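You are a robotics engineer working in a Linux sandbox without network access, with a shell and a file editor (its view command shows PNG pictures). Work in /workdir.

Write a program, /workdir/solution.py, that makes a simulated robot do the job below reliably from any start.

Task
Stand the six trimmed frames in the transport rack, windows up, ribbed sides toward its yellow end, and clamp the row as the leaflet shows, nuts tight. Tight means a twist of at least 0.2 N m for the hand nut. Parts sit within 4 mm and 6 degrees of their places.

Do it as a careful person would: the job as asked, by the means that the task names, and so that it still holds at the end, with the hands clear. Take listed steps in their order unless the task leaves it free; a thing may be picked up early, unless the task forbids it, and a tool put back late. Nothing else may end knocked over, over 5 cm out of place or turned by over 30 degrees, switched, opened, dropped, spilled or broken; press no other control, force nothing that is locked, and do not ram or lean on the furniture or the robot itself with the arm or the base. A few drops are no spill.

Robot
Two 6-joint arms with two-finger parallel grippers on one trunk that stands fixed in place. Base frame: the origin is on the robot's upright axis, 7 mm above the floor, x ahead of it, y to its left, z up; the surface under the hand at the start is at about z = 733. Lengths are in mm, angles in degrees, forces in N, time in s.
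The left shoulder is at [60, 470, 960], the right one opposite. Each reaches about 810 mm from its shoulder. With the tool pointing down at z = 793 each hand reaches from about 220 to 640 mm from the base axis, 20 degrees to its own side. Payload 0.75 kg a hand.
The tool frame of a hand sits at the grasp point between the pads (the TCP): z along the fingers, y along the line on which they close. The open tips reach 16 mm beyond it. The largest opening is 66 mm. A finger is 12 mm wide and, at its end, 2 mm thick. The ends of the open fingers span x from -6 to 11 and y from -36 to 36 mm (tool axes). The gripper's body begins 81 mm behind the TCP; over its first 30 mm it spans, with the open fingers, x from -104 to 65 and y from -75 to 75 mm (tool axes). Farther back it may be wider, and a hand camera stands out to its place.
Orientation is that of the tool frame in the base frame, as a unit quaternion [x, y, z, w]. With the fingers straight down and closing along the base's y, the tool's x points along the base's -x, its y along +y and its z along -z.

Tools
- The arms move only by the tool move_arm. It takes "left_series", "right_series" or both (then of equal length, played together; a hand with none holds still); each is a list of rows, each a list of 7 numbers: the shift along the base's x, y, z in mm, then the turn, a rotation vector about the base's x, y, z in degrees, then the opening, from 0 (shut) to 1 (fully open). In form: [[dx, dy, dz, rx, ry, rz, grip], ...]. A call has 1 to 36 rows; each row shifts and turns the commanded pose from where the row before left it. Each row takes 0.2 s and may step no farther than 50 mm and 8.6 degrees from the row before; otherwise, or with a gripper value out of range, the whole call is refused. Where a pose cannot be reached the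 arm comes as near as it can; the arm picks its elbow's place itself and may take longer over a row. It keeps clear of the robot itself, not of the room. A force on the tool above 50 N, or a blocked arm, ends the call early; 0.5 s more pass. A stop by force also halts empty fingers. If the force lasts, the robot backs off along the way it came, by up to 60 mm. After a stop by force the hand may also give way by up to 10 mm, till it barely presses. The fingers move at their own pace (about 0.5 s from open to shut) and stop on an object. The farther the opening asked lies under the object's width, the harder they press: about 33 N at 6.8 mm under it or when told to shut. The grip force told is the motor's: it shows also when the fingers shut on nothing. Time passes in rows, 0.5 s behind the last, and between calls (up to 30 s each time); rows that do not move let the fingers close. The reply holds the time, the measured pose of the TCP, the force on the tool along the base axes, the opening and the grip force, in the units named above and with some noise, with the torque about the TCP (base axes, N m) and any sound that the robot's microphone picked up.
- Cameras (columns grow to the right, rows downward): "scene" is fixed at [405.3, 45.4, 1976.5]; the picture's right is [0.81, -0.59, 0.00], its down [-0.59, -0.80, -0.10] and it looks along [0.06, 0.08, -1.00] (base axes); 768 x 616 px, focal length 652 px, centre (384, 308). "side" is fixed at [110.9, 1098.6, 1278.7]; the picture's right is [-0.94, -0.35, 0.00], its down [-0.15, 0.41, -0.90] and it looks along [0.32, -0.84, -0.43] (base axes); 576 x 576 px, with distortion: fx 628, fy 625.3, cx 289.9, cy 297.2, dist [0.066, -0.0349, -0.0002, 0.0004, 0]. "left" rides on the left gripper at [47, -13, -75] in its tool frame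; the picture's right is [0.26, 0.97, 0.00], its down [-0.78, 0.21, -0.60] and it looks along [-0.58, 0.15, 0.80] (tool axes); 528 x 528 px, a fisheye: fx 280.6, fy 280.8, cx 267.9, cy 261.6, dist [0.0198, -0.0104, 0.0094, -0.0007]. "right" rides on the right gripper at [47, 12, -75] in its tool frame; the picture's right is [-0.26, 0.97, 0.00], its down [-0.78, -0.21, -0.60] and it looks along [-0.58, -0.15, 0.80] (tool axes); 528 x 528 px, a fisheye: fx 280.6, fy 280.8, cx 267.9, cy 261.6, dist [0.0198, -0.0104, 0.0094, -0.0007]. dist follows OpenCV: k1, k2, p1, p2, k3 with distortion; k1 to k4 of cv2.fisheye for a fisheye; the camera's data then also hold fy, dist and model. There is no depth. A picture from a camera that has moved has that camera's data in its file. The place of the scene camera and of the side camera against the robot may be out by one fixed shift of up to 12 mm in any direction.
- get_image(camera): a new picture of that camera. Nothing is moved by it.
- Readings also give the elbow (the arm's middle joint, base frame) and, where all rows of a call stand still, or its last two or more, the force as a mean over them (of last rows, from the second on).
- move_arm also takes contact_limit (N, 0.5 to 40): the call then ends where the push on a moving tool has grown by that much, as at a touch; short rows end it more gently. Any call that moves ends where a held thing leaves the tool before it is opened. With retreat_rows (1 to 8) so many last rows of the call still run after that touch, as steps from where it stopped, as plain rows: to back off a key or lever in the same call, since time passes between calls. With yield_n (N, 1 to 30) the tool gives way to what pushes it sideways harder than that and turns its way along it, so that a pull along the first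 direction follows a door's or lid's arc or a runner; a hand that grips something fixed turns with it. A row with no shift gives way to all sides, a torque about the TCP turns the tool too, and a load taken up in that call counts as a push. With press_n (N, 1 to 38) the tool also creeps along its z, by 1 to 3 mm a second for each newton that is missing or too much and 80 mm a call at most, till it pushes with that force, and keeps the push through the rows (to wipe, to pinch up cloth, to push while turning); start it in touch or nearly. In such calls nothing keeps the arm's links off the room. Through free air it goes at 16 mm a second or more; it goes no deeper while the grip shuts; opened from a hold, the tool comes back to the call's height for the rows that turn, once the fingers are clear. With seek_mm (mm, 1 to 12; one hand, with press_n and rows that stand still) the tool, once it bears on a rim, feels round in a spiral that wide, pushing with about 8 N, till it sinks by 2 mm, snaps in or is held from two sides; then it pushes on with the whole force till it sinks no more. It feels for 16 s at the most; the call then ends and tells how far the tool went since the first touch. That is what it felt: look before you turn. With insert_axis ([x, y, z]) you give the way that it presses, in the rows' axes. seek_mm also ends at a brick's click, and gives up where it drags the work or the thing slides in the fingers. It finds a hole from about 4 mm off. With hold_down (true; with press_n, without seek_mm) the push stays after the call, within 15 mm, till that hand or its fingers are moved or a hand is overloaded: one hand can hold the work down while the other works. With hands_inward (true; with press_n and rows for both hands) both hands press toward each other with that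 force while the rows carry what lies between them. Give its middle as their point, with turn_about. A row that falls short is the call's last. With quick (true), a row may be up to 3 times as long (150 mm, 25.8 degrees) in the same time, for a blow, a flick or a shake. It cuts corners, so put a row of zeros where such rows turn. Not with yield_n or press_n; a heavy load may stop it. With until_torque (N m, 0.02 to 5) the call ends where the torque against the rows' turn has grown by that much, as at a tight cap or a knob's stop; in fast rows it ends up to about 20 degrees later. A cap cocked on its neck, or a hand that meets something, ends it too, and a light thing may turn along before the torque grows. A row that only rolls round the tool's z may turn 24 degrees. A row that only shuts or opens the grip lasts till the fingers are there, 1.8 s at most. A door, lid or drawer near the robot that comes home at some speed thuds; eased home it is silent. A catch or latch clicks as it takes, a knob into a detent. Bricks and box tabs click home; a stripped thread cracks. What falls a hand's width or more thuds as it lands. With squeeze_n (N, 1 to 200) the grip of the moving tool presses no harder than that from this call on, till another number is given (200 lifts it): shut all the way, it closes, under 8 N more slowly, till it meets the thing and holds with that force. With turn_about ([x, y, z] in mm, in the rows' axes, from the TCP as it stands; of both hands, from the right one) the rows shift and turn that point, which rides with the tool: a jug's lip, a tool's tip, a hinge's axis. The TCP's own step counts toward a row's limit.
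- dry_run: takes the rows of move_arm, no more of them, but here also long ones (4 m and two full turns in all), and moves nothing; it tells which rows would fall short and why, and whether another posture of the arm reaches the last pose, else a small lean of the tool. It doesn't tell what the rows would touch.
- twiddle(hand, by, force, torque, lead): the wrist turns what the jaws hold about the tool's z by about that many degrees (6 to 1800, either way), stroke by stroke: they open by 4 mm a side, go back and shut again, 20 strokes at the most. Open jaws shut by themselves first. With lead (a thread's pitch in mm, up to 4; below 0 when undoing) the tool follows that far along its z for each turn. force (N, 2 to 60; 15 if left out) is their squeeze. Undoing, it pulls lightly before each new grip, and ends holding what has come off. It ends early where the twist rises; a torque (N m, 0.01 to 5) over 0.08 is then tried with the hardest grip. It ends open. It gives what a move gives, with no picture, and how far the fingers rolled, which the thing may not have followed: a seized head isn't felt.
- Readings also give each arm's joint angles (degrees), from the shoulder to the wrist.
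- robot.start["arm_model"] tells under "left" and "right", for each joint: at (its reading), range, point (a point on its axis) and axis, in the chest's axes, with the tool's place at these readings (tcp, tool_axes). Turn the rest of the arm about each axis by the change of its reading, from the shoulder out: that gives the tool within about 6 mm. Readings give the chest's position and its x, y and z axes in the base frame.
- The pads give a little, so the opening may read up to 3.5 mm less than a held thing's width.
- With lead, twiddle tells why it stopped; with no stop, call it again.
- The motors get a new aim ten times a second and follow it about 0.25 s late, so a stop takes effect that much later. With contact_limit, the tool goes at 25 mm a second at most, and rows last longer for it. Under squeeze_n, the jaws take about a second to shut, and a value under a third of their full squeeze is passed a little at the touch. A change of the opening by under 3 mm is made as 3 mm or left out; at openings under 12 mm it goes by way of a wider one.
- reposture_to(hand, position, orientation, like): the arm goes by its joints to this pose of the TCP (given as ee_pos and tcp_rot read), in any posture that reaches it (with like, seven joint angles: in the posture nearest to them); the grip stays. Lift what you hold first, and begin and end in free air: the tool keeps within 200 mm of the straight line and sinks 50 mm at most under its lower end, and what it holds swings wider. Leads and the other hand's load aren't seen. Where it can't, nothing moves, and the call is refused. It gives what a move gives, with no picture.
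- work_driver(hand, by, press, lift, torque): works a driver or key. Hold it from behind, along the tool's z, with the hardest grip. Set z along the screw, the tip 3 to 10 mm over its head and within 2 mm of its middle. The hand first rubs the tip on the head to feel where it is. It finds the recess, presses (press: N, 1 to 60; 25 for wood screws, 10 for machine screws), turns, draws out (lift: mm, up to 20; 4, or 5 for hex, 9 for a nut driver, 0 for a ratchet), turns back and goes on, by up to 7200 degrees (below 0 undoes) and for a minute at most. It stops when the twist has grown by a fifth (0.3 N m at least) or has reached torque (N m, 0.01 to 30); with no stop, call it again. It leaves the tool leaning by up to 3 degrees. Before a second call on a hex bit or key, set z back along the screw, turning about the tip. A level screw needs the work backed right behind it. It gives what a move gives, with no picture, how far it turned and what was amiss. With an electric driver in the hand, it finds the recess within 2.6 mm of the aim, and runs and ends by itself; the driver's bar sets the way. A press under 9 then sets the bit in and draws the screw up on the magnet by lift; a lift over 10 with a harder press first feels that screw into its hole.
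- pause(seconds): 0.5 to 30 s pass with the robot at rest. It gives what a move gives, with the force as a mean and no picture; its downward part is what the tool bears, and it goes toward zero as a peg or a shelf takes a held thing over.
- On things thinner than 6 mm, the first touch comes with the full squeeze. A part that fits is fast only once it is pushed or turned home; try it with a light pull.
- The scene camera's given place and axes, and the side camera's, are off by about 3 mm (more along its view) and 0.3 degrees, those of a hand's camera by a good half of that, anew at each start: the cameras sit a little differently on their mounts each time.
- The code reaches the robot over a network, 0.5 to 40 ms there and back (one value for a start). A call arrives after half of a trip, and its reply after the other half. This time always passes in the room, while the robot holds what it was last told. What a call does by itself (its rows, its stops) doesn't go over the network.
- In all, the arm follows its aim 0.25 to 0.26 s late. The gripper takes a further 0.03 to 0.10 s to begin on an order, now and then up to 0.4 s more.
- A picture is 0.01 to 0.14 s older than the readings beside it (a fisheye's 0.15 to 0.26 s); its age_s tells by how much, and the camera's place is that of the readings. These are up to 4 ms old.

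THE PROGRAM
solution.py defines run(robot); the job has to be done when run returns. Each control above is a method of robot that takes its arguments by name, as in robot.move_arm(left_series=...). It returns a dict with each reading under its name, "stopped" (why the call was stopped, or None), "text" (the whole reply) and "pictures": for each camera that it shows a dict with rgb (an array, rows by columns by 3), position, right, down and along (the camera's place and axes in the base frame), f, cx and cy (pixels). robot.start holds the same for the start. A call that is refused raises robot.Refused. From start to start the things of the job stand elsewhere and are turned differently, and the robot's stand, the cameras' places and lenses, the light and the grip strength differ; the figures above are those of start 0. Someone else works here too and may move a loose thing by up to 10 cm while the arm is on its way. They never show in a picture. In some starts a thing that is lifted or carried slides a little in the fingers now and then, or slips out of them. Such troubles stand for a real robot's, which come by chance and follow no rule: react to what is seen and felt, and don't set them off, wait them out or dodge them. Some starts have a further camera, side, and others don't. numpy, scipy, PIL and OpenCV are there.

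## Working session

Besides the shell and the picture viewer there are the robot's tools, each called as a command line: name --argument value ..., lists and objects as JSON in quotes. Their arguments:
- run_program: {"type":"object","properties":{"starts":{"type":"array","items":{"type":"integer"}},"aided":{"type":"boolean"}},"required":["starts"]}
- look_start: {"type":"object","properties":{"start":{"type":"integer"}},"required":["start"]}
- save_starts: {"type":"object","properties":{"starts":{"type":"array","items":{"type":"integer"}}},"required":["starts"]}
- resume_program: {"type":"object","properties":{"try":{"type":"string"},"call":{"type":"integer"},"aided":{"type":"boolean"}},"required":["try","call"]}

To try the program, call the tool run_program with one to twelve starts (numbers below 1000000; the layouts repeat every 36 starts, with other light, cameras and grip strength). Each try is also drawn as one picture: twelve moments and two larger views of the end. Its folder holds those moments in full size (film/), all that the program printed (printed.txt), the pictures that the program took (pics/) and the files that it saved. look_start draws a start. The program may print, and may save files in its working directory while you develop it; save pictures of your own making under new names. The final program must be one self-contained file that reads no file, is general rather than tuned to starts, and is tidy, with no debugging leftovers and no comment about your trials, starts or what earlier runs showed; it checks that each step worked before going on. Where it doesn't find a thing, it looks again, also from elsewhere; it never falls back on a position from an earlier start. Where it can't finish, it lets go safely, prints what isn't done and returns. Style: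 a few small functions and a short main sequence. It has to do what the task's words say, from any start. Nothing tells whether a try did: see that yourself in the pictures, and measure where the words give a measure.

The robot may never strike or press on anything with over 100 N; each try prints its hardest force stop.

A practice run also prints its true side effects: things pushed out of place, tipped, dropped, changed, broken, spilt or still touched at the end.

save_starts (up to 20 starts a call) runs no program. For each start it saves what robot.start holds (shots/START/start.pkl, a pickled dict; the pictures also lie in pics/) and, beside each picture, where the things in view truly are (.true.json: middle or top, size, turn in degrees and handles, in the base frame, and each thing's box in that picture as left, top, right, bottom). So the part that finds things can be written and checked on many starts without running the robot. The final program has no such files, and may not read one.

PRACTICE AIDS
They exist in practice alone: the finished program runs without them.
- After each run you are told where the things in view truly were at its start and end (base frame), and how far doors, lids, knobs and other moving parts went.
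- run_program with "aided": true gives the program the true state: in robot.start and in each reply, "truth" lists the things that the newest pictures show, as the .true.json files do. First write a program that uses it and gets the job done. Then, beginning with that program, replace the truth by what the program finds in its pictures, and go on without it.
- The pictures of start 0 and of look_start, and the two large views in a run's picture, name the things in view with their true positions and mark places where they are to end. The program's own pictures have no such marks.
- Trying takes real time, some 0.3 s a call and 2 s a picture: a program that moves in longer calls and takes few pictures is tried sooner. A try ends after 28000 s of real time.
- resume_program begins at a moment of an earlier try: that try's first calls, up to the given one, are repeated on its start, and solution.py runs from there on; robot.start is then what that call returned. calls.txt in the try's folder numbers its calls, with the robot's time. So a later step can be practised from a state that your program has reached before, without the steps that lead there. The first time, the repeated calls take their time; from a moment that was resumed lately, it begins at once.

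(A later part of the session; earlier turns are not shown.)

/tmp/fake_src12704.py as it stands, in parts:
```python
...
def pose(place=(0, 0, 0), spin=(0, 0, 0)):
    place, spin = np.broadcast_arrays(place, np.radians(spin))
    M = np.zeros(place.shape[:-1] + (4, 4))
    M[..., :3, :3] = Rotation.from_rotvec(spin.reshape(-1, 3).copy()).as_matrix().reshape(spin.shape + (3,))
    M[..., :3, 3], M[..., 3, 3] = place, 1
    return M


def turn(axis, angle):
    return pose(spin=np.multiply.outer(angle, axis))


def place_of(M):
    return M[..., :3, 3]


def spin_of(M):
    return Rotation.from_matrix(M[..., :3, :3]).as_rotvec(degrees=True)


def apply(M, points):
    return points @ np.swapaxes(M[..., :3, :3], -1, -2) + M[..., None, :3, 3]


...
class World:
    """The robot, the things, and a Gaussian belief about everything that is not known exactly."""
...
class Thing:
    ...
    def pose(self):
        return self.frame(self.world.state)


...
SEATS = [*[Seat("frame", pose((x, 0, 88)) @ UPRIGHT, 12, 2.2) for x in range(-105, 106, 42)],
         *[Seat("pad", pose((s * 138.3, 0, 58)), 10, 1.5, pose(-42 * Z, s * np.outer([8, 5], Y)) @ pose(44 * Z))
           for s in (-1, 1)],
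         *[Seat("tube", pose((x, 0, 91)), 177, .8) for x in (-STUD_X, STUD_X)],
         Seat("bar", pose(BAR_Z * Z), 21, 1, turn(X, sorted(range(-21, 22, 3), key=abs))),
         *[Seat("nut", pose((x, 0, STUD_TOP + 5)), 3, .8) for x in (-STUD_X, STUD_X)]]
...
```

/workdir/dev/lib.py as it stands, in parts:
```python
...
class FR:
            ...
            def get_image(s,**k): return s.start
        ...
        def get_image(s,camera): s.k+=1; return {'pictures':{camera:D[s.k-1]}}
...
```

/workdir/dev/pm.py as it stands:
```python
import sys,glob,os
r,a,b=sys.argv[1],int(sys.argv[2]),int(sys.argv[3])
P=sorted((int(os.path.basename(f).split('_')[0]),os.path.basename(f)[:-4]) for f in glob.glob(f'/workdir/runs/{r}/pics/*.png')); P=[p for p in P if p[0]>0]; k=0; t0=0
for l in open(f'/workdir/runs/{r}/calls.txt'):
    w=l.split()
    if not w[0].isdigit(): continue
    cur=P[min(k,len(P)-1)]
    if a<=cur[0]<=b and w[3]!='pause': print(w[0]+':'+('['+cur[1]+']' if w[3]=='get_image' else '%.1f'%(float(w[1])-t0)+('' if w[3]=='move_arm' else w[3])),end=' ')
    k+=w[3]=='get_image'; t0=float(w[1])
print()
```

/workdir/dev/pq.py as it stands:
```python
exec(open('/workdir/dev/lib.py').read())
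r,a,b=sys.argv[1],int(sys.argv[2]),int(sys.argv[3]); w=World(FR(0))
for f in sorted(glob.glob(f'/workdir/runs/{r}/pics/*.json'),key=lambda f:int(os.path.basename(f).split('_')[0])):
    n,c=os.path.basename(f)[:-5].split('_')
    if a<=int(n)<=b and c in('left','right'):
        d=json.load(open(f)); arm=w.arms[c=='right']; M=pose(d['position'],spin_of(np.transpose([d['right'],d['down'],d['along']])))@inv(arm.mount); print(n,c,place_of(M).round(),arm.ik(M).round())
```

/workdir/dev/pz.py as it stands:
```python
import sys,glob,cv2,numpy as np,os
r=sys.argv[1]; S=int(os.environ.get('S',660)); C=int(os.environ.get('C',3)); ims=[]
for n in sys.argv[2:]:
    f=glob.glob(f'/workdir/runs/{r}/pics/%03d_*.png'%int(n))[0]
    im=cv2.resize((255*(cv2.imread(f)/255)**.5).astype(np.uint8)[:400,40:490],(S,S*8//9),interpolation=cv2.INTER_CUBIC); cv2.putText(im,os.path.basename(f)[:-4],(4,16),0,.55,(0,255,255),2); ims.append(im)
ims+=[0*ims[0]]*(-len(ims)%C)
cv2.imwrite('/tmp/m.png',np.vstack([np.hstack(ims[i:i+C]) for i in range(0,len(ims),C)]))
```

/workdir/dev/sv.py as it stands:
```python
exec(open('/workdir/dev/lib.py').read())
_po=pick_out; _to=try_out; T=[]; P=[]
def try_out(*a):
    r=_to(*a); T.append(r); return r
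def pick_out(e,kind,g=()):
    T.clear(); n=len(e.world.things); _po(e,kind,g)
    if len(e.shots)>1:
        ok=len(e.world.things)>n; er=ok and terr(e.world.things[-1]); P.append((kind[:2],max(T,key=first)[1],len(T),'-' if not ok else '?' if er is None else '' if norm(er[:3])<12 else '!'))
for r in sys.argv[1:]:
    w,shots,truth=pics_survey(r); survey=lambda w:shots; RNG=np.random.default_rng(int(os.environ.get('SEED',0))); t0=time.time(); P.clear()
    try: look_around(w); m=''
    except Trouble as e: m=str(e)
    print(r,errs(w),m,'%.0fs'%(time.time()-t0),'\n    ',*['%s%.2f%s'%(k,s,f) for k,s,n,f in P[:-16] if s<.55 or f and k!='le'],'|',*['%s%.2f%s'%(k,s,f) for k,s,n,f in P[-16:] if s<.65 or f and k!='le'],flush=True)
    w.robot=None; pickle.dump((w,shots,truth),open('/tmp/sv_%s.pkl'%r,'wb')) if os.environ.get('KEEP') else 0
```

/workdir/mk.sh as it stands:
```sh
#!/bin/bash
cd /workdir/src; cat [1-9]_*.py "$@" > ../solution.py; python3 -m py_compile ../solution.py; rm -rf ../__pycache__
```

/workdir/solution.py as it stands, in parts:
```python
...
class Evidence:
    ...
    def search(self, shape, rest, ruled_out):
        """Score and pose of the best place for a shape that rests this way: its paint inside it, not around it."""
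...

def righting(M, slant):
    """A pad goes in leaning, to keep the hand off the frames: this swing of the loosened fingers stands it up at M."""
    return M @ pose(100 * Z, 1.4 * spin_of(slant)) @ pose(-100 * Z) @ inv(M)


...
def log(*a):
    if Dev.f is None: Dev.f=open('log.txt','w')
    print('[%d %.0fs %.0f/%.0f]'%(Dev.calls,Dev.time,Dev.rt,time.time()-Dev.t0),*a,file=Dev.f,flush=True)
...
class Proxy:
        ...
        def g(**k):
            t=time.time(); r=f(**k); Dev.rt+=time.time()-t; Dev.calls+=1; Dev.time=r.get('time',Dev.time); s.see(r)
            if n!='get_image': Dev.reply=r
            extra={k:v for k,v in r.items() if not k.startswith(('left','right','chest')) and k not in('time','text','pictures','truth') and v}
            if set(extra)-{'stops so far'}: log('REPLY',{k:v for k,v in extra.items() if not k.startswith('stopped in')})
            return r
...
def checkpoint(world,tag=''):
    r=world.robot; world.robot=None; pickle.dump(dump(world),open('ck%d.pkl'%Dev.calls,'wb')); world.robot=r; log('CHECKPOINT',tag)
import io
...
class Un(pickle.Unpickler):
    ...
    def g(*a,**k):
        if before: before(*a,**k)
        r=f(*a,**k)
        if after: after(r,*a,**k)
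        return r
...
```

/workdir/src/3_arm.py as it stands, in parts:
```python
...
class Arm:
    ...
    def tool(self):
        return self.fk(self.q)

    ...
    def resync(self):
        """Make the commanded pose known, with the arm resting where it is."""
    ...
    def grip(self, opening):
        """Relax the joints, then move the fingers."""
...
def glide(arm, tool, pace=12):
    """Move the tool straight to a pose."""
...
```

View /tmp/m.png

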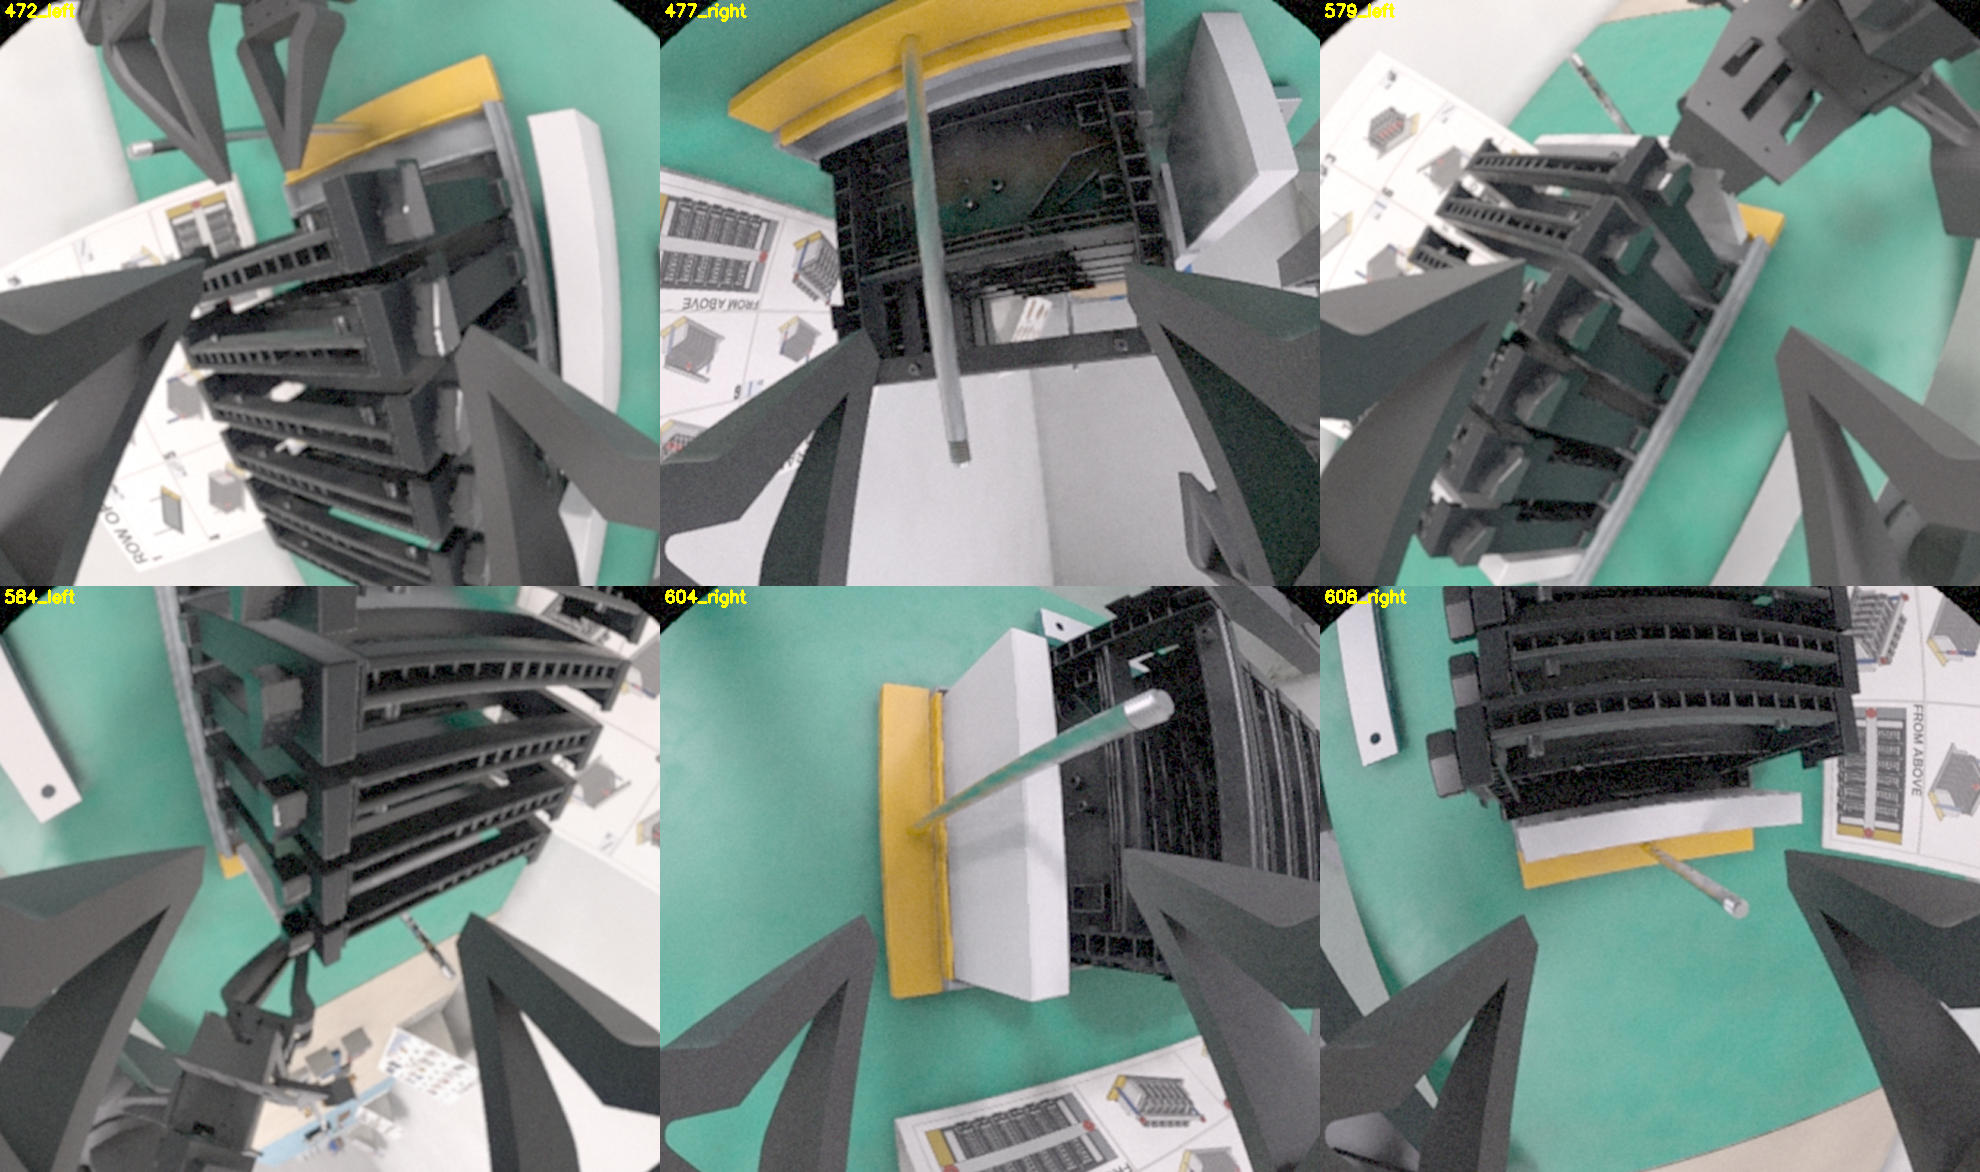

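```bash
cd /workdir && for r in $(ls runs | grep -E '^0(1[5-9]|2|31)'); do [ -f runs/$r/log.txt ] && python3 - $r <<'E'
import sys,re
r=sys.argv[1]; s=open(f'runs/{r}/solution.py').read(); o=[]; on=False
for l in open(f'runs/{r}/log.txt'):
    if 'CHECKPOINT' in l and 'survey' not in l:
        on="'pad'" in l
        if on: o.append('|'+('-' if '-13' in l.split('pad')[1] else '+'))
    if on:
        if 'TAKE' in l: g=re.search(r'at\[(.*?)\]',l)[1].replace('.','').split()
        if 'poke' in l: o.append('p'+l.split('poke')[1].split()[0])
        if 'sits' in l and 'true' in l: m=re.search(r'sits (\w).*true \[(.*?)\] (\S+)',l); m and o.append('%s %s(%s)%s'%(','.join(g[1:]),m[1],' '.join('%.0f'%float(x) for x in m[2].split()),m[3]))
if o: print(r,'R' if 'def righting' in s else '-',*o)
E
done 2>&1 | cut -c1-230
```

```text
025_start0 - |- p-0.1 -80,37 T(-139 -2 58)0 |+ p-1.3 80,37 T(139 2 58)0
025_start5 - |- p0.4 80,37 T(-138 0 58)0 |+ p-2.4 -80,37 T(139 1 58)0
025_start9 - |- p-1.0 80,37 T(-139 -0 58)0 |+ p-1.5 -80,37 T(138 2 58)0
026_start0 - |- p-1.2 -80,37 T(-139 -1 58)0 |+
026_start1 - |- p1.0 80,37 T(-139 -1 58)0 |+ p7.0 p0.1 -80,37 T(139 1 58)0
026_start11 - |- p2.0 -80,37 T(-138 -1 58)0 |+ |+ |+ |+
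026_start2 - |- p-1.7 80,37 T(-138 2 58)0 |+ p-0.7 80,37 T(139 -1 58)0
026_start5 - |- p0.9 -80,37 T(-139 0 58)0 |+ p-0.3 -80,37 T(138 1 58)0
026_start9 - |- p-0.8 -80,37 T(-139 1 58)0 |+ p-1.4 -80,37 T(139 1 58)0
027_start0 - |- p0.4 -80,37 T(-138 0 58)0 |+ p-1.9 -80,37 T(139 -0 58)0
027_start1 - |- p-1.0 -80,37 T(-138 1 58)0 |+ p2.7 -40,37 T(139 1 58)0
027_start11 - |- p0.1 80,37 T(-138 -1 58)0 |+ p2.0 -40,37 T(140 1 58)0
027_start14 - |- p-0.5 -80,37 F(-145 -0 59)10 -80,37 F(-145 -0 59)10 -80,37 F(-145 -0 59)10 |- p-0.4 -80,37 T(-138 -2 58)0 |+ p-1.1 -80,37 T(139 3 58)0
027_start15 - |- p2.2 80,37 T(-138 1 58)0 |+ p-1.6 80,37 T(138 0 58)0
027_start2 - |- p-1.0 -80,37 T(-139 2 58)0 |+ p-1.2 80,37 T(138 0 58)0
027_start5 - |- p-0.7 -80,37 F(-146 1 59)11 -80,37 F(-146 1 59)11 -80,37 F(-146 1 59)11 |- p-0.9 |- p-0.9 -80,37 F(-146 1 59)10 -80,37 F(-146 1 59)10 -80,37 F(-146 1 59)10 |- p-0.2 -80,37 T(-139 1 58)0 |+ p-0.3 80,37 T(138 1 58)0
027_start6 - |- p0.0 80,37 T(-138 -1 58)0 |+ p-0.2 80,37 T(139 2 58)0
027_start7 - |- p0.1 80,37 T(-138 0 58)0 |+ p-1.1 -80,37 T(139 2 58)0
027_start9 - |- p-1.0 80,37 T(-139 -0 58)0 |+ p-1.3 80,37 F(144 2 59)9 80,37 F(144 2 59)9 80,37 F(144 2 59)9 |+ p-0.9 80,37 F(146 2 59)11 80,37 F(146 2 59)11 80,37 F(146 2 59)11 |+ p-1.0 80,37 F(146 2 59)11 80,37 F(146 2 59)11 80,
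028_start15 - |- p-1.2 80,37 T(-138 -0 58)0 |+ p-1.5 80,37 T(139 -2 58)0
028_start2 - |- p0.0 -80,37 T(-139 -0 58)0 |+ p-1.4 -80,37 T(138 -3 58)0
028_start21 - |- p1.1 -80,37 T(-140 -1 58)0 |+ p0.2 80,37 T(139 -2 58)0
028_start26 - |- p-0.8 80,37 T(-139 -0 58)0 |+ p-0.2 -80,37 T(139 -2 58)0
028_start29 - |- p-1.7 |-
028_start32 - |- p1.5 -80,37 T(-140 -2 58)0 |+ p2.8 -80,37 T(138 2 58)0
028_start6 - |- p-1.1 80,37 F(-139 -2 58)0 80,37 T(-139 -2 58)0 |+ p0.6 -80,37 T(139 -0 58)0
028_start9 - |- p-1.0 80,37 T(-140 -1 58)0 |+ p-0.2 80,37 T(139 2 58)0
031_start75 R |- p-0.6 -80,37 T(-140 3 58)0 |+ p0.0 -40,37 T(138 2 58)0
031_start76 R |- p-1.1 80,37 T(-139 -2 58)0 |+ p1.9 -40,37 T(139 2 58)0
031_start80 R |- p-1.2 -80,37 T(-139 -2 58)0 |+ p-0.6 -80,37 T(139 0 58)0
031_start82 R |- p-0.4 80,37 T(-138 -1 58)0 |+ p-1.3 -80,37 T(138 1 58)0
031_start85 R |- p-0.4 80,37 T(-140 -1 58)0 |+ p-0.9 -80,37 T(137 -2 58)0
031_start87 R |- p-0.5 80,37 T(-139 -1 58)0 |+ p-0.6 -80,37 T(139 -2 58)0
031_start88 R |- p-0.4 80,37 T(-139 -0 58)0 |+ p13.1 p13.1 p12.8 p-0.4 80,37 T(139 -3 58)0
031_start92 R |- p-0.7 -80,37 T(-139 -1 58)0 |+ p-1.1 -80,37 T(138 -1 58)0
031_start96 R |- p-1.0 -80,37 T(-138 -1 58)0 |+ p0.2 -40,37 T(139 1 58)0
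031_start98 R |- p3.2 -80,37 T(-140 -1 58)0 |+ p1.8 80,37 T(139 -1 58)0
```

```bash
cd /workdir && python3 dev/pm.py 032_start426 600 680; cat runs/032_start426/printed.txt | head -3
```

```text
548:2.3 549:2.5 550:1.5 551:1.5 552:2.9 554:[606_left] 555:5.4 556:11.8 557:7.8 558:2.5 559:2.3 560:1.3 561:1.5 562:1.5 563:1.6 564:5.3 565:1.5 567:[620_right] 568:3.5 570:[623_right] 572:[625_left] 573:5.4 574:1.1 575:2.1 576:1.3 577:1.5 578:1.5 579:3.0 580:2.8 581:1.3 582:4.9 583:2.6 584:1.5 586:[640_left] 587:3.6 589:[643_right] 590:9.7 591:2.5 593:[647_left] 594:2.2 595:3.9 596:1.5 598:[652_left] 599:14.0 601:[655_left] 602:2.4 603:2.7 605:[660_left] 606:6.9 608:[663_left] 609:3.4 611:[666_left] 612:7.9 613:1.6 614:6.1 615:1.1 617:[672_scene] 618:3.8 620:[675_left] 622:[677_right] 623:2.7 625:[680_left] 
Trouble: a pad does not sit in its place
Trouble: no pad can be taken to its place as it lies
Trouble: no pad can be taken to its place as it lies
```

```bash
cd /workdir && python3 dev/pz.py 032_start426 620 623 625 640 643 647 652 655 660; python3 dev/pq.py 032_start426 620 645
```

```text
620 right [ 383.  -47. 1027.] [ 47.   7. 103.  44.  24. 124.]
623 right [ 361.   55. 1081.] [ 59.  30.  48.   4.  69. 124.]
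625 left [394. 156. 859.] [ 65.  31. 108. -75.  63. 145.]
640 left [470. 293. 872.] [  3.  26. 108.  63.  60.  68.]
643 right [376. 100. 888.] [ 69.  43.  73. -61.  33. 156.]
```

View /tmp/m.png

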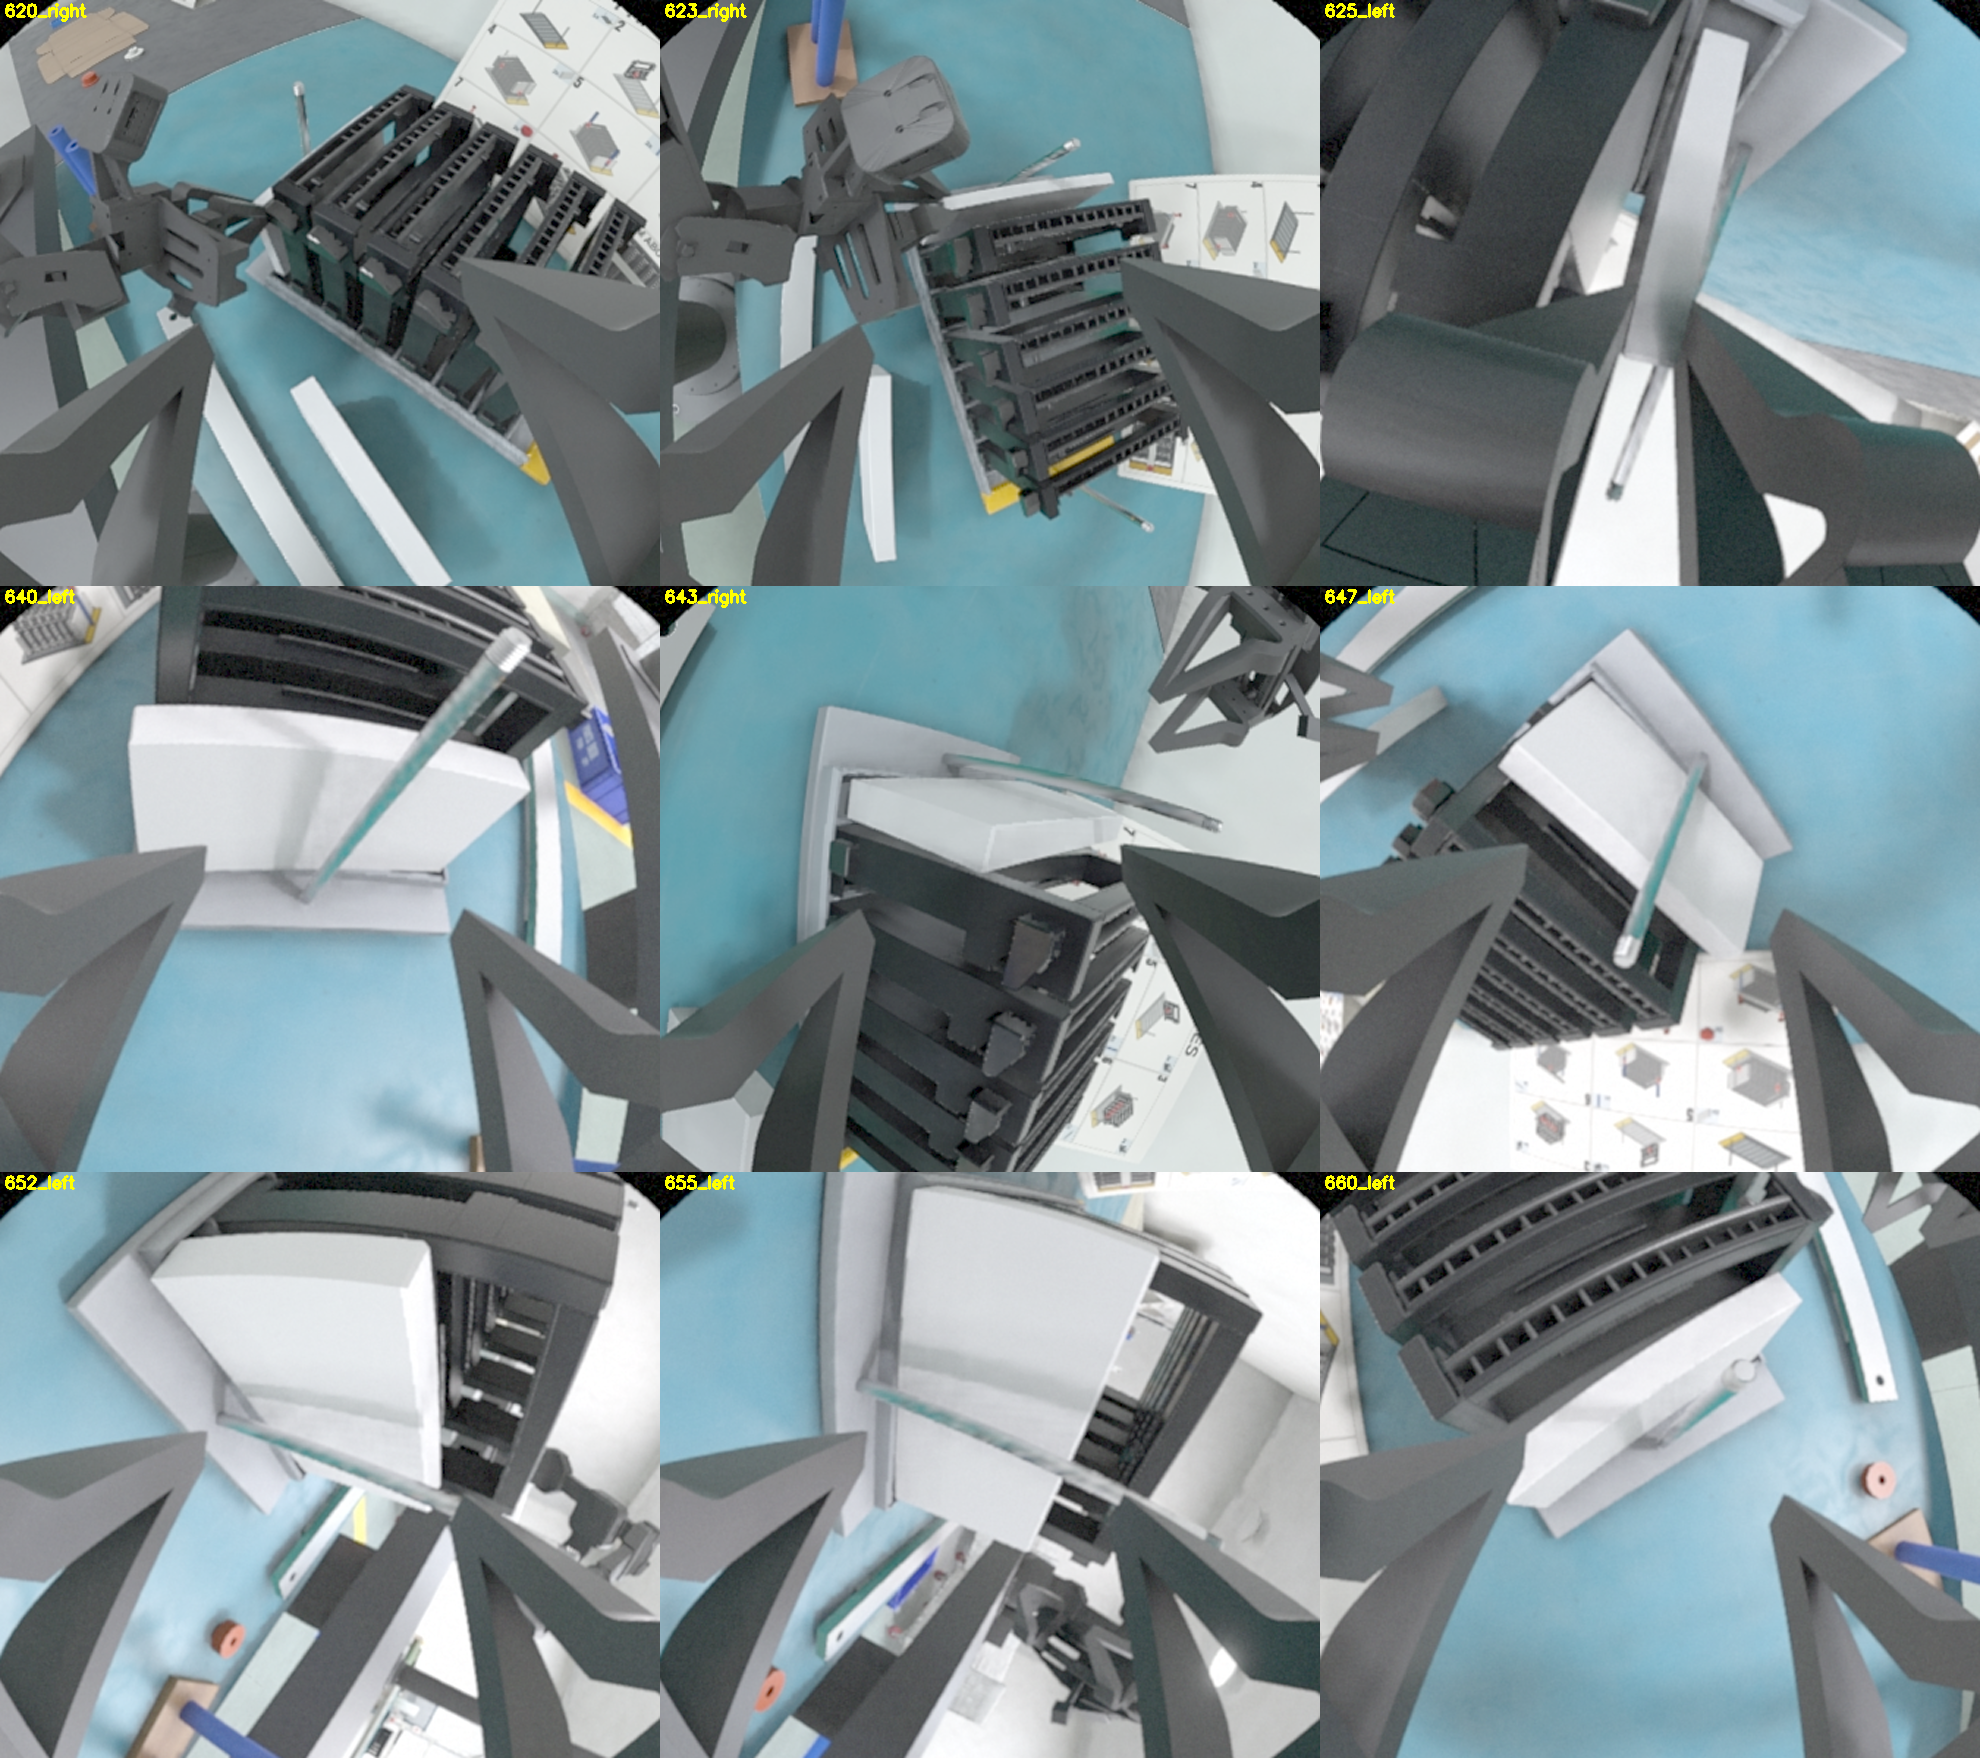

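```bash
cd /workdir && cat > solution.py <<'E'
def run(robot):
    seen={}
    for c in ('scene','left','right'):
        for t in robot.get_image(camera=c).get('truth',[]):
            if 'pad' in t['name'] or 'rack' in t['name']: seen[tuple(t['centre'])]=(t['name'],t['centre'],t.get('yaw'),t.get('tilt'))
    print(robot.start['left_ee_pos'],robot.start['left_tcp_rot'],robot.start['left_opening'],robot.start['left_ft_force'],*seen.values(),sep='\n')
E
(SEED=1 python3 dev/sv.py $(ls runs | grep -E '^02[78]_') > /tmp/sv2.txt 2>&1 &) 
```

```text
(no output)
```

resume_program --try "032_start426" --call 576 --aided true

```text
start 426: the program ran to its end; ended at 1156 s after 3 calls; force stops 0; side effects: row pad is still touched; picture: runs/043_start426/film.png
truly, at the start (base frame, mm): transport rack middle [540.0, 69.0, 833.0], turned -65.0 degrees; trimmed frame middle [456.0, 298.0, 813.0], turned 11.0 degrees; trimmed frame middle [459.0, 370.0, 813.0], turned -170.0 degrees; trimmed frame middle [448.0, 436.0, 813.0], turned 14.0 degrees; trimmed frame middle [477.0, 529.0, 813.0], turned -161.0 degrees; trimmed frame middle [414.0, -281.0, 756.0], turned 101.0 degrees; trimmed frame middle [712.0, -325.0, 756.0], turned 135.0 degrees; foam pad middle [338.0, 139.0, 783.0], turned 10.0 degrees; spacer tube middle [250.0, 383.0, 826.0], turned -69.0 degrees; foam pad middle [379.0, -60.0, 783.0], turned 5.0 degrees; spacer tube middle [272.0, 326.0, 826.0], turned -69.0 degrees; hold-down bar middle [298.0, 14.0, 746.0], turned -85.0 degrees; hand nut middle [295.0, 263.0, 746.0], turned 106.0 degrees; hand nut middle [277.0, 581.0, 746.0], turned -102.0 degrees; peg board middle [261.0, 354.0, 758.0], turned -69.0 degrees; leaflet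 middle [801.0, 120.0, 870.0], turned -83.0 degrees
truly, at the end (base frame, mm): transport rack middle [540.0, 69.0, 833.0], turned -65.0 degrees; trimmed frame middle [491.0, 161.0, 826.0], turned 24.0 degrees; trimmed frame middle [507.0, 124.0, 826.0], turned 25.0 degrees; trimmed frame middle [525.0, 84.0, 826.0], turned 25.0 degrees; trimmed frame middle [543.0, 48.0, 826.0], turned 25.0 degrees; trimmed frame middle [560.0, 9.0, 826.0], turned 25.0 degrees; trimmed frame middle [578.0, -28.0, 826.0], turned 25.0 degrees; foam pad middle [482.0, 199.0, 796.0], turned 115.0 degrees; spacer tube middle [250.0, 383.0, 826.0], turned -69.0 degrees; foam pad middle [379.0, -60.0, 783.0], turned 5.0 degrees; spacer tube middle [272.0, 326.0, 826.0], turned -69.0 degrees; hold-down bar middle [298.0, 14.0, 746.0], turned -85.0 degrees; hand nut middle [295.0, 263.0, 746.0], turned 106.0 degrees; hand nut middle [277.0, 581.0, 746.0], turned -102.0 degrees; peg board middle [261.0, 354.0, 758.0], turned -69.0 degrees; leaflet middle [801.0, 120.0, 870.0], turned -83.0 degrees
[394.9, 155.4, 838.5]
[-0.215, 0.838, 0.02, 0.501]
10.5
[-5.3, 6.4, 9.2]
('transport rack', [540.0, 69.0, 833.0], -65.0, 0)
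('foam pad', [482.0, 199.0, 796.0], 115.0, 8)
('foam pad', [379.0, -60.0, 783.0], 5.0, 0)
```

```bash
cd /workdir && cat > src/exp5.py <<'E'
def run(robot):
    w=World(robot); a=w.arms[0]; a.jaws=0; R=pose((540,69,738))@turn(Z,-65); np.set_printoptions(suppress=True,precision=1)
    def st(tag):
        T=robot.get_image(camera='left')['truth']; robot.get_image(camera='right')
        print(tag,place_of(inv(R)@a.tool),a.opening,[(t['name'][:4],apply(inv(R),np.array([t['centre']]))[0].round().tolist(),t['yaw'],t.get('tilt',0)) for t in T if t['centre'][1]>140 and ('pad' in t['name'] or 'frame' in t['name'])])
    st('start'); a.resync(); st('sync'); print((inv(R)@a.tool)[:3,:3].T.round(2).tolist())
    a.grip(24); st('open')
    V=open('/workdir/dev/a.txt').read().strip(); s=SEATS[6]
    if V=='0':
        glide(a,R@s.local@pose(100*Z,1.4*spin_of(s.slants[0]))@pose(-100*Z)@inv(R@s.local)@a.tool,20); st('right')
    if V=='1':
        glide(a,pose(-R[:3,:3]@place_of(s.slants[0]))@a.tool@pose(-9*Z)); st('right')
    T=a.tool
    for d in (9,18,27,45):
        glide(a,T@pose(-d*Z)); st('back')
E
echo 0 > dev/a.txt; ./mk.sh exp5.py; cat /tmp/sv2.txt | grep -v '^02' | cut -c1-150; grep '^02' /tmp/sv2.txt | sed 's/le? //; s/bo? //' | grep -E '\?|not|[a-z][0-9][0-9]/'
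```

```text
     | fr0.51
     bo0.46 |
     bo0.44 | nu0.65
     |
     bo0.41 fr0.53 |
     fr0.54 |
     bo0.50 |
     fr0.48 fr0.52 | fr0.64 fr0.61 fr0.65
     bo0.54? bo0.88? bo0.88? fr0.50 | bo0.88?
     bo0.47 |
     |
     bo0.43 fr0.51 |
     fr0.53 |
     |
     fr0.46 |
     fr0.54 fr0.51 | fr0.59
     |
     fr0.49 fr0.46 | fr0.60 fr0.60 fr0.64 fr0.61
     bo0.62? bo0.93? bo0.93? fr0.52 | fr0.61 bo0.93? fr0.61
     bo0.48 |
027_start0 ra8/0 le24/0 ba2/0 pa2/0 pa1/0 bo3/0 nu2/0 nu2/0 tu3/0 tu3/0 fr3/0 fr2/0 fr3/0 fr2/0 fr2/0 fr3/0  39s 
027_start1 ra6/0 le26/0 ba2/0 pa2/0 pa2/0 bo2/0 nu3/0 nu1/0 tu3/0 tu3/0 fr2/0 fr1/0 fr3/0 fr2/0 fr2/0 fr3/0  43s 
027_start11 ra4/0 ba2/0 pa2/0 pa1/0 bo3/0 nu4/0 nu2/0 le23/0 tu3/0 tu3/0 fr3/0 fr1/0 fr2/0 fr2/0 fr3/0 fr3/0  40s 
```

resume_program --try "032_start426" --call 576 --aided true

```text
start 426: the program ran to its end; ended at 1165 s after 23 calls; force stops 0; side effects: row pad is still touched; picture: runs/044_start426/film.png
truly, at the start (base frame, mm): transport rack middle [540.0, 69.0, 833.0], turned -65.0 degrees; trimmed frame middle [456.0, 298.0, 813.0], turned 11.0 degrees; trimmed frame middle [459.0, 370.0, 813.0], turned -170.0 degrees; trimmed frame middle [448.0, 436.0, 813.0], turned 14.0 degrees; trimmed frame middle [477.0, 529.0, 813.0], turned -161.0 degrees; trimmed frame middle [414.0, -281.0, 756.0], turned 101.0 degrees; trimmed frame middle [712.0, -325.0, 756.0], turned 135.0 degrees; foam pad middle [338.0, 139.0, 783.0], turned 10.0 degrees; spacer tube middle [250.0, 383.0, 826.0], turned -69.0 degrees; foam pad middle [379.0, -60.0, 783.0], turned 5.0 degrees; spacer tube middle [272.0, 326.0, 826.0], turned -69.0 degrees; hold-down bar middle [298.0, 14.0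, 746.0], turned -85.0 degrees; hand nut middle [295.0, 263.0, 746.0], turned 106.0 degrees; hand nut middle [277.0, 581.0, 746.0], turned -102.0 degrees; peg board middle [261.0, 354.0, 758.0], turned -69.0 degrees; leaflet middle [801.0, 120.0, 870.0], turned -83.0 degrees
truly, at the end (base frame, mm): transport rack middle [540.0, 69.0, 833.0], turned -65.0 degrees; trimmed frame middle [489.0, 161.0, 826.0], turned 25.0 degrees; trimmed frame middle [508.0, 123.0, 826.0], turned 25.0 degrees; trimmed frame middle [525.0, 84.0, 826.0], turned 25.0 degrees; trimmed frame middle [543.0, 48.0, 826.0], turned 25.0 degrees; trimmed frame middle [560.0, 9.0, 826.0], turned 25.0 degrees; trimmed frame middle [578.0, -28.0, 826.0], turned 25.0 degrees; foam pad middle [461.0, 185.0, 808.0], turned 113.0 degrees; spacer tube middle [250.0, 383.0, 826.0], turned -69.0 degrees; foam pad middle [379.0, -60.0, 783.0], turned 5.0 degrees; spacer tube middle [272.0, 326.0, 826.0], turned -69.0 degrees; hold-down bar middle [298.0, 14.0, 746.0], turned -85.0 degrees; hand nut middle [295.0, 263.0, 746.0], turned 106.0 degrees; hand nut middle [277.0, 581.0, 746.0], turned -102.0 degrees; peg board middle [261.0, 354.0, 758.0], turned -69.0 degrees; leaflet middle [801.0, 120.0, 870.0], turned -83.0 degrees
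start [-139.6  -95.   100.5] 10.5 [('trim', [-104.0, -6.0, 88.0], 24.0, 90), ('foam', [-142.0, 2.0, 58.0], 115.0, 8)]
sync [-139.6  -95.1  100.5] 10.5 [('trim', [-104.0, -6.0, 88.0], 24.0, 90), ('foam', [-142.0, 2.0, 58.0], 115.0, 8)]
[[0.14, -0.51, -0.85], [-0.98, 0.04, -0.18], [0.13, 0.86, -0.5]]
open [-139.6  -95.1  100.5] 23.5 [('trim', [-104.0, -6.0, 88.0], 24.0, 90), ('foam', [-141.0, 2.0, 58.0], 115.0, 6)]
right [-128.7  -94.7  101.8] 23.8 [('trim', [-98.0, -5.0, 89.0], 25.0, 95), ('foam', [-136.0, 3.0, 58.0], 115.0, 3)]
back [-130.7 -102.4  104.6] 24.0 [('trim', [-102.0, -6.0, 88.0], 25.0, 92), ('foam', [-139.0, -3.0, 66.0], 117.0, 4)]
back [-133.1 -109.5  109. ] 23.8 [('trim', [-105.0, -7.0, 88.0], 25.0, 90), ('foam', [-146.0, -8.0, 77.0], 120.0, 9)]
back [-134.6 -118.1  114.5] 23.8 [('trim', [-105.0, -7.0, 88.0], 25.0, 90), ('foam', [-149.0, -16.0, 88.0], 122.0, 13)]
back [-137.6 -133.3  122.3] 23.5 [('trim', [-105.0, -7.0, 88.0], 25.0, 90), ('foam', [-139.0, -23.0, 70.0], 113.0, 4)]
```

```bash
cd /workdir && echo 1 > dev/a.txt
```

```text
(no output)
```

resume_program --try "032_start426" --call 576 --aided true

```text
start 426: the program ran to its end; ended at 1165 s after 23 calls; force stops 0; side effects: none; picture: runs/045_start426/film.png
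truly, at the start (base frame, mm): transport rack middle [540.0, 69.0, 833.0], turned -65.0 degrees; trimmed frame middle [456.0, 298.0, 813.0], turned 11.0 degrees; trimmed frame middle [459.0, 370.0, 813.0], turned -170.0 degrees; trimmed frame middle [448.0, 436.0, 813.0], turned 14.0 degrees; trimmed frame middle [477.0, 529.0, 813.0], turned -161.0 degrees; trimmed frame middle [414.0, -281.0, 756.0], turned 101.0 degrees; trimmed frame middle [712.0, -325.0, 756.0], turned 135.0 degrees; foam pad middle [338.0, 139.0, 783.0], turned 10.0 degrees; spacer tube middle [250.0, 383.0, 826.0], turned -69.0 degrees; foam pad middle [379.0, -60.0, 783.0], turned 5.0 degrees; spacer tube middle [272.0, 326.0, 826.0], turned -69.0 degrees; hold-down bar middle [298.0, 14.0, 746.0], turned -85.0 degrees; hand nut middle [295.0, 263.0, 746.0], turned 106.0 degrees; hand nut middle [277.0, 581.0, 746.0], turned -102.0 degrees; peg board middle [261.0, 354.0, 758.0], turned -69.0 degrees; leaflet middle [801.0, 120.0, 870.0], turned -83.0 degrees
truly, at the end (base frame, mm): transport rack middle [540.0, 69.0, 833.0], turned -65.0 degrees; trimmed frame middle [491.0, 161.0, 826.0], turned 24.0 degrees; trimmed frame middle [507.0, 124.0, 826.0], turned 25.0 degrees; trimmed frame middle [525.0, 84.0, 826.0], turned 25.0 degrees; trimmed frame middle [543.0, 48.0, 826.0], turned 25.0 degrees; trimmed frame middle [560.0, 9.0, 826.0], turned 25.0 degrees; trimmed frame middle [578.0, -28.0, 826.0], turned 25.0 degrees; foam pad middle [483.0, 195.0, 796.0], turned 114.0 degrees; spacer tube middle [250.0, 383.0, 826.0], turned -69.0 degrees; foam pad middle [379.0, -60.0, 783.0], turned 5.0 degrees; spacer tube middle [272.0, 326.0, 826.0], turned -69.0 degrees; hold-down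 bar middle [298.0, 14.0, 746.0], turned -85.0 degrees; hand nut middle [295.0, 263.0, 746.0], turned 106.0 degrees; hand nut middle [277.0, 581.0, 746.0], turned -102.0 degrees; peg board middle [261.0, 354.0, 758.0], turned -69.0 degrees; leaflet middle [801.0, 120.0, 870.0], turned -83.0 degrees
start [-139.6  -95.   100.5] 10.5 [('trim', [-104.0, -6.0, 88.0], 24.0, 90), ('foam', [-142.0, 2.0, 58.0], 115.0, 8)]
sync [-139.6  -95.1  100.5] 10.5 [('trim', [-104.0, -6.0, 88.0], 24.0, 90), ('foam', [-142.0, 2.0, 58.0], 115.0, 8)]
[[0.14, -0.51, -0.85], [-0.98, 0.04, -0.18], [0.13, 0.86, -0.5]]
open [-139.6  -95.1  100.5] 23.5 [('trim', [-104.0, -6.0, 88.0], 24.0, 90), ('foam', [-141.0, 2.0, 58.0], 115.0, 6)]
right [-134.9 -102.7  103.5] 23.5 [('trim', [-104.0, -6.0, 88.0], 24.0, 90), ('foam', [-139.0, 2.0, 58.0], 114.0, 2)]
back [-136.  -110.4  107.1] 23.5 [('trim', [-104.0, -6.0, 88.0], 24.0, 90), ('foam', [-140.0, 1.0, 58.0], 114.0, 2)]
back [-137.1 -118.1  112. ] 23.5 [('trim', [-104.0, -6.0, 88.0], 24.0, 90), ('foam', [-138.0, 2.0, 58.0], 114.0, 0)]
back [-138.1 -125.8  116.6] 23.5 [('trim', [-104.0, -6.0, 88.0], 24.0, 90), ('foam', [-138.0, 2.0, 58.0], 114.0, 0)]
back [-139.6 -141.6  125.3] 23.5 [('trim', [-104.0, -6.0, 88.0], 24.0, 90), ('foam', [-138.0, 2.0, 58.0], 114.0, 0)]
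```

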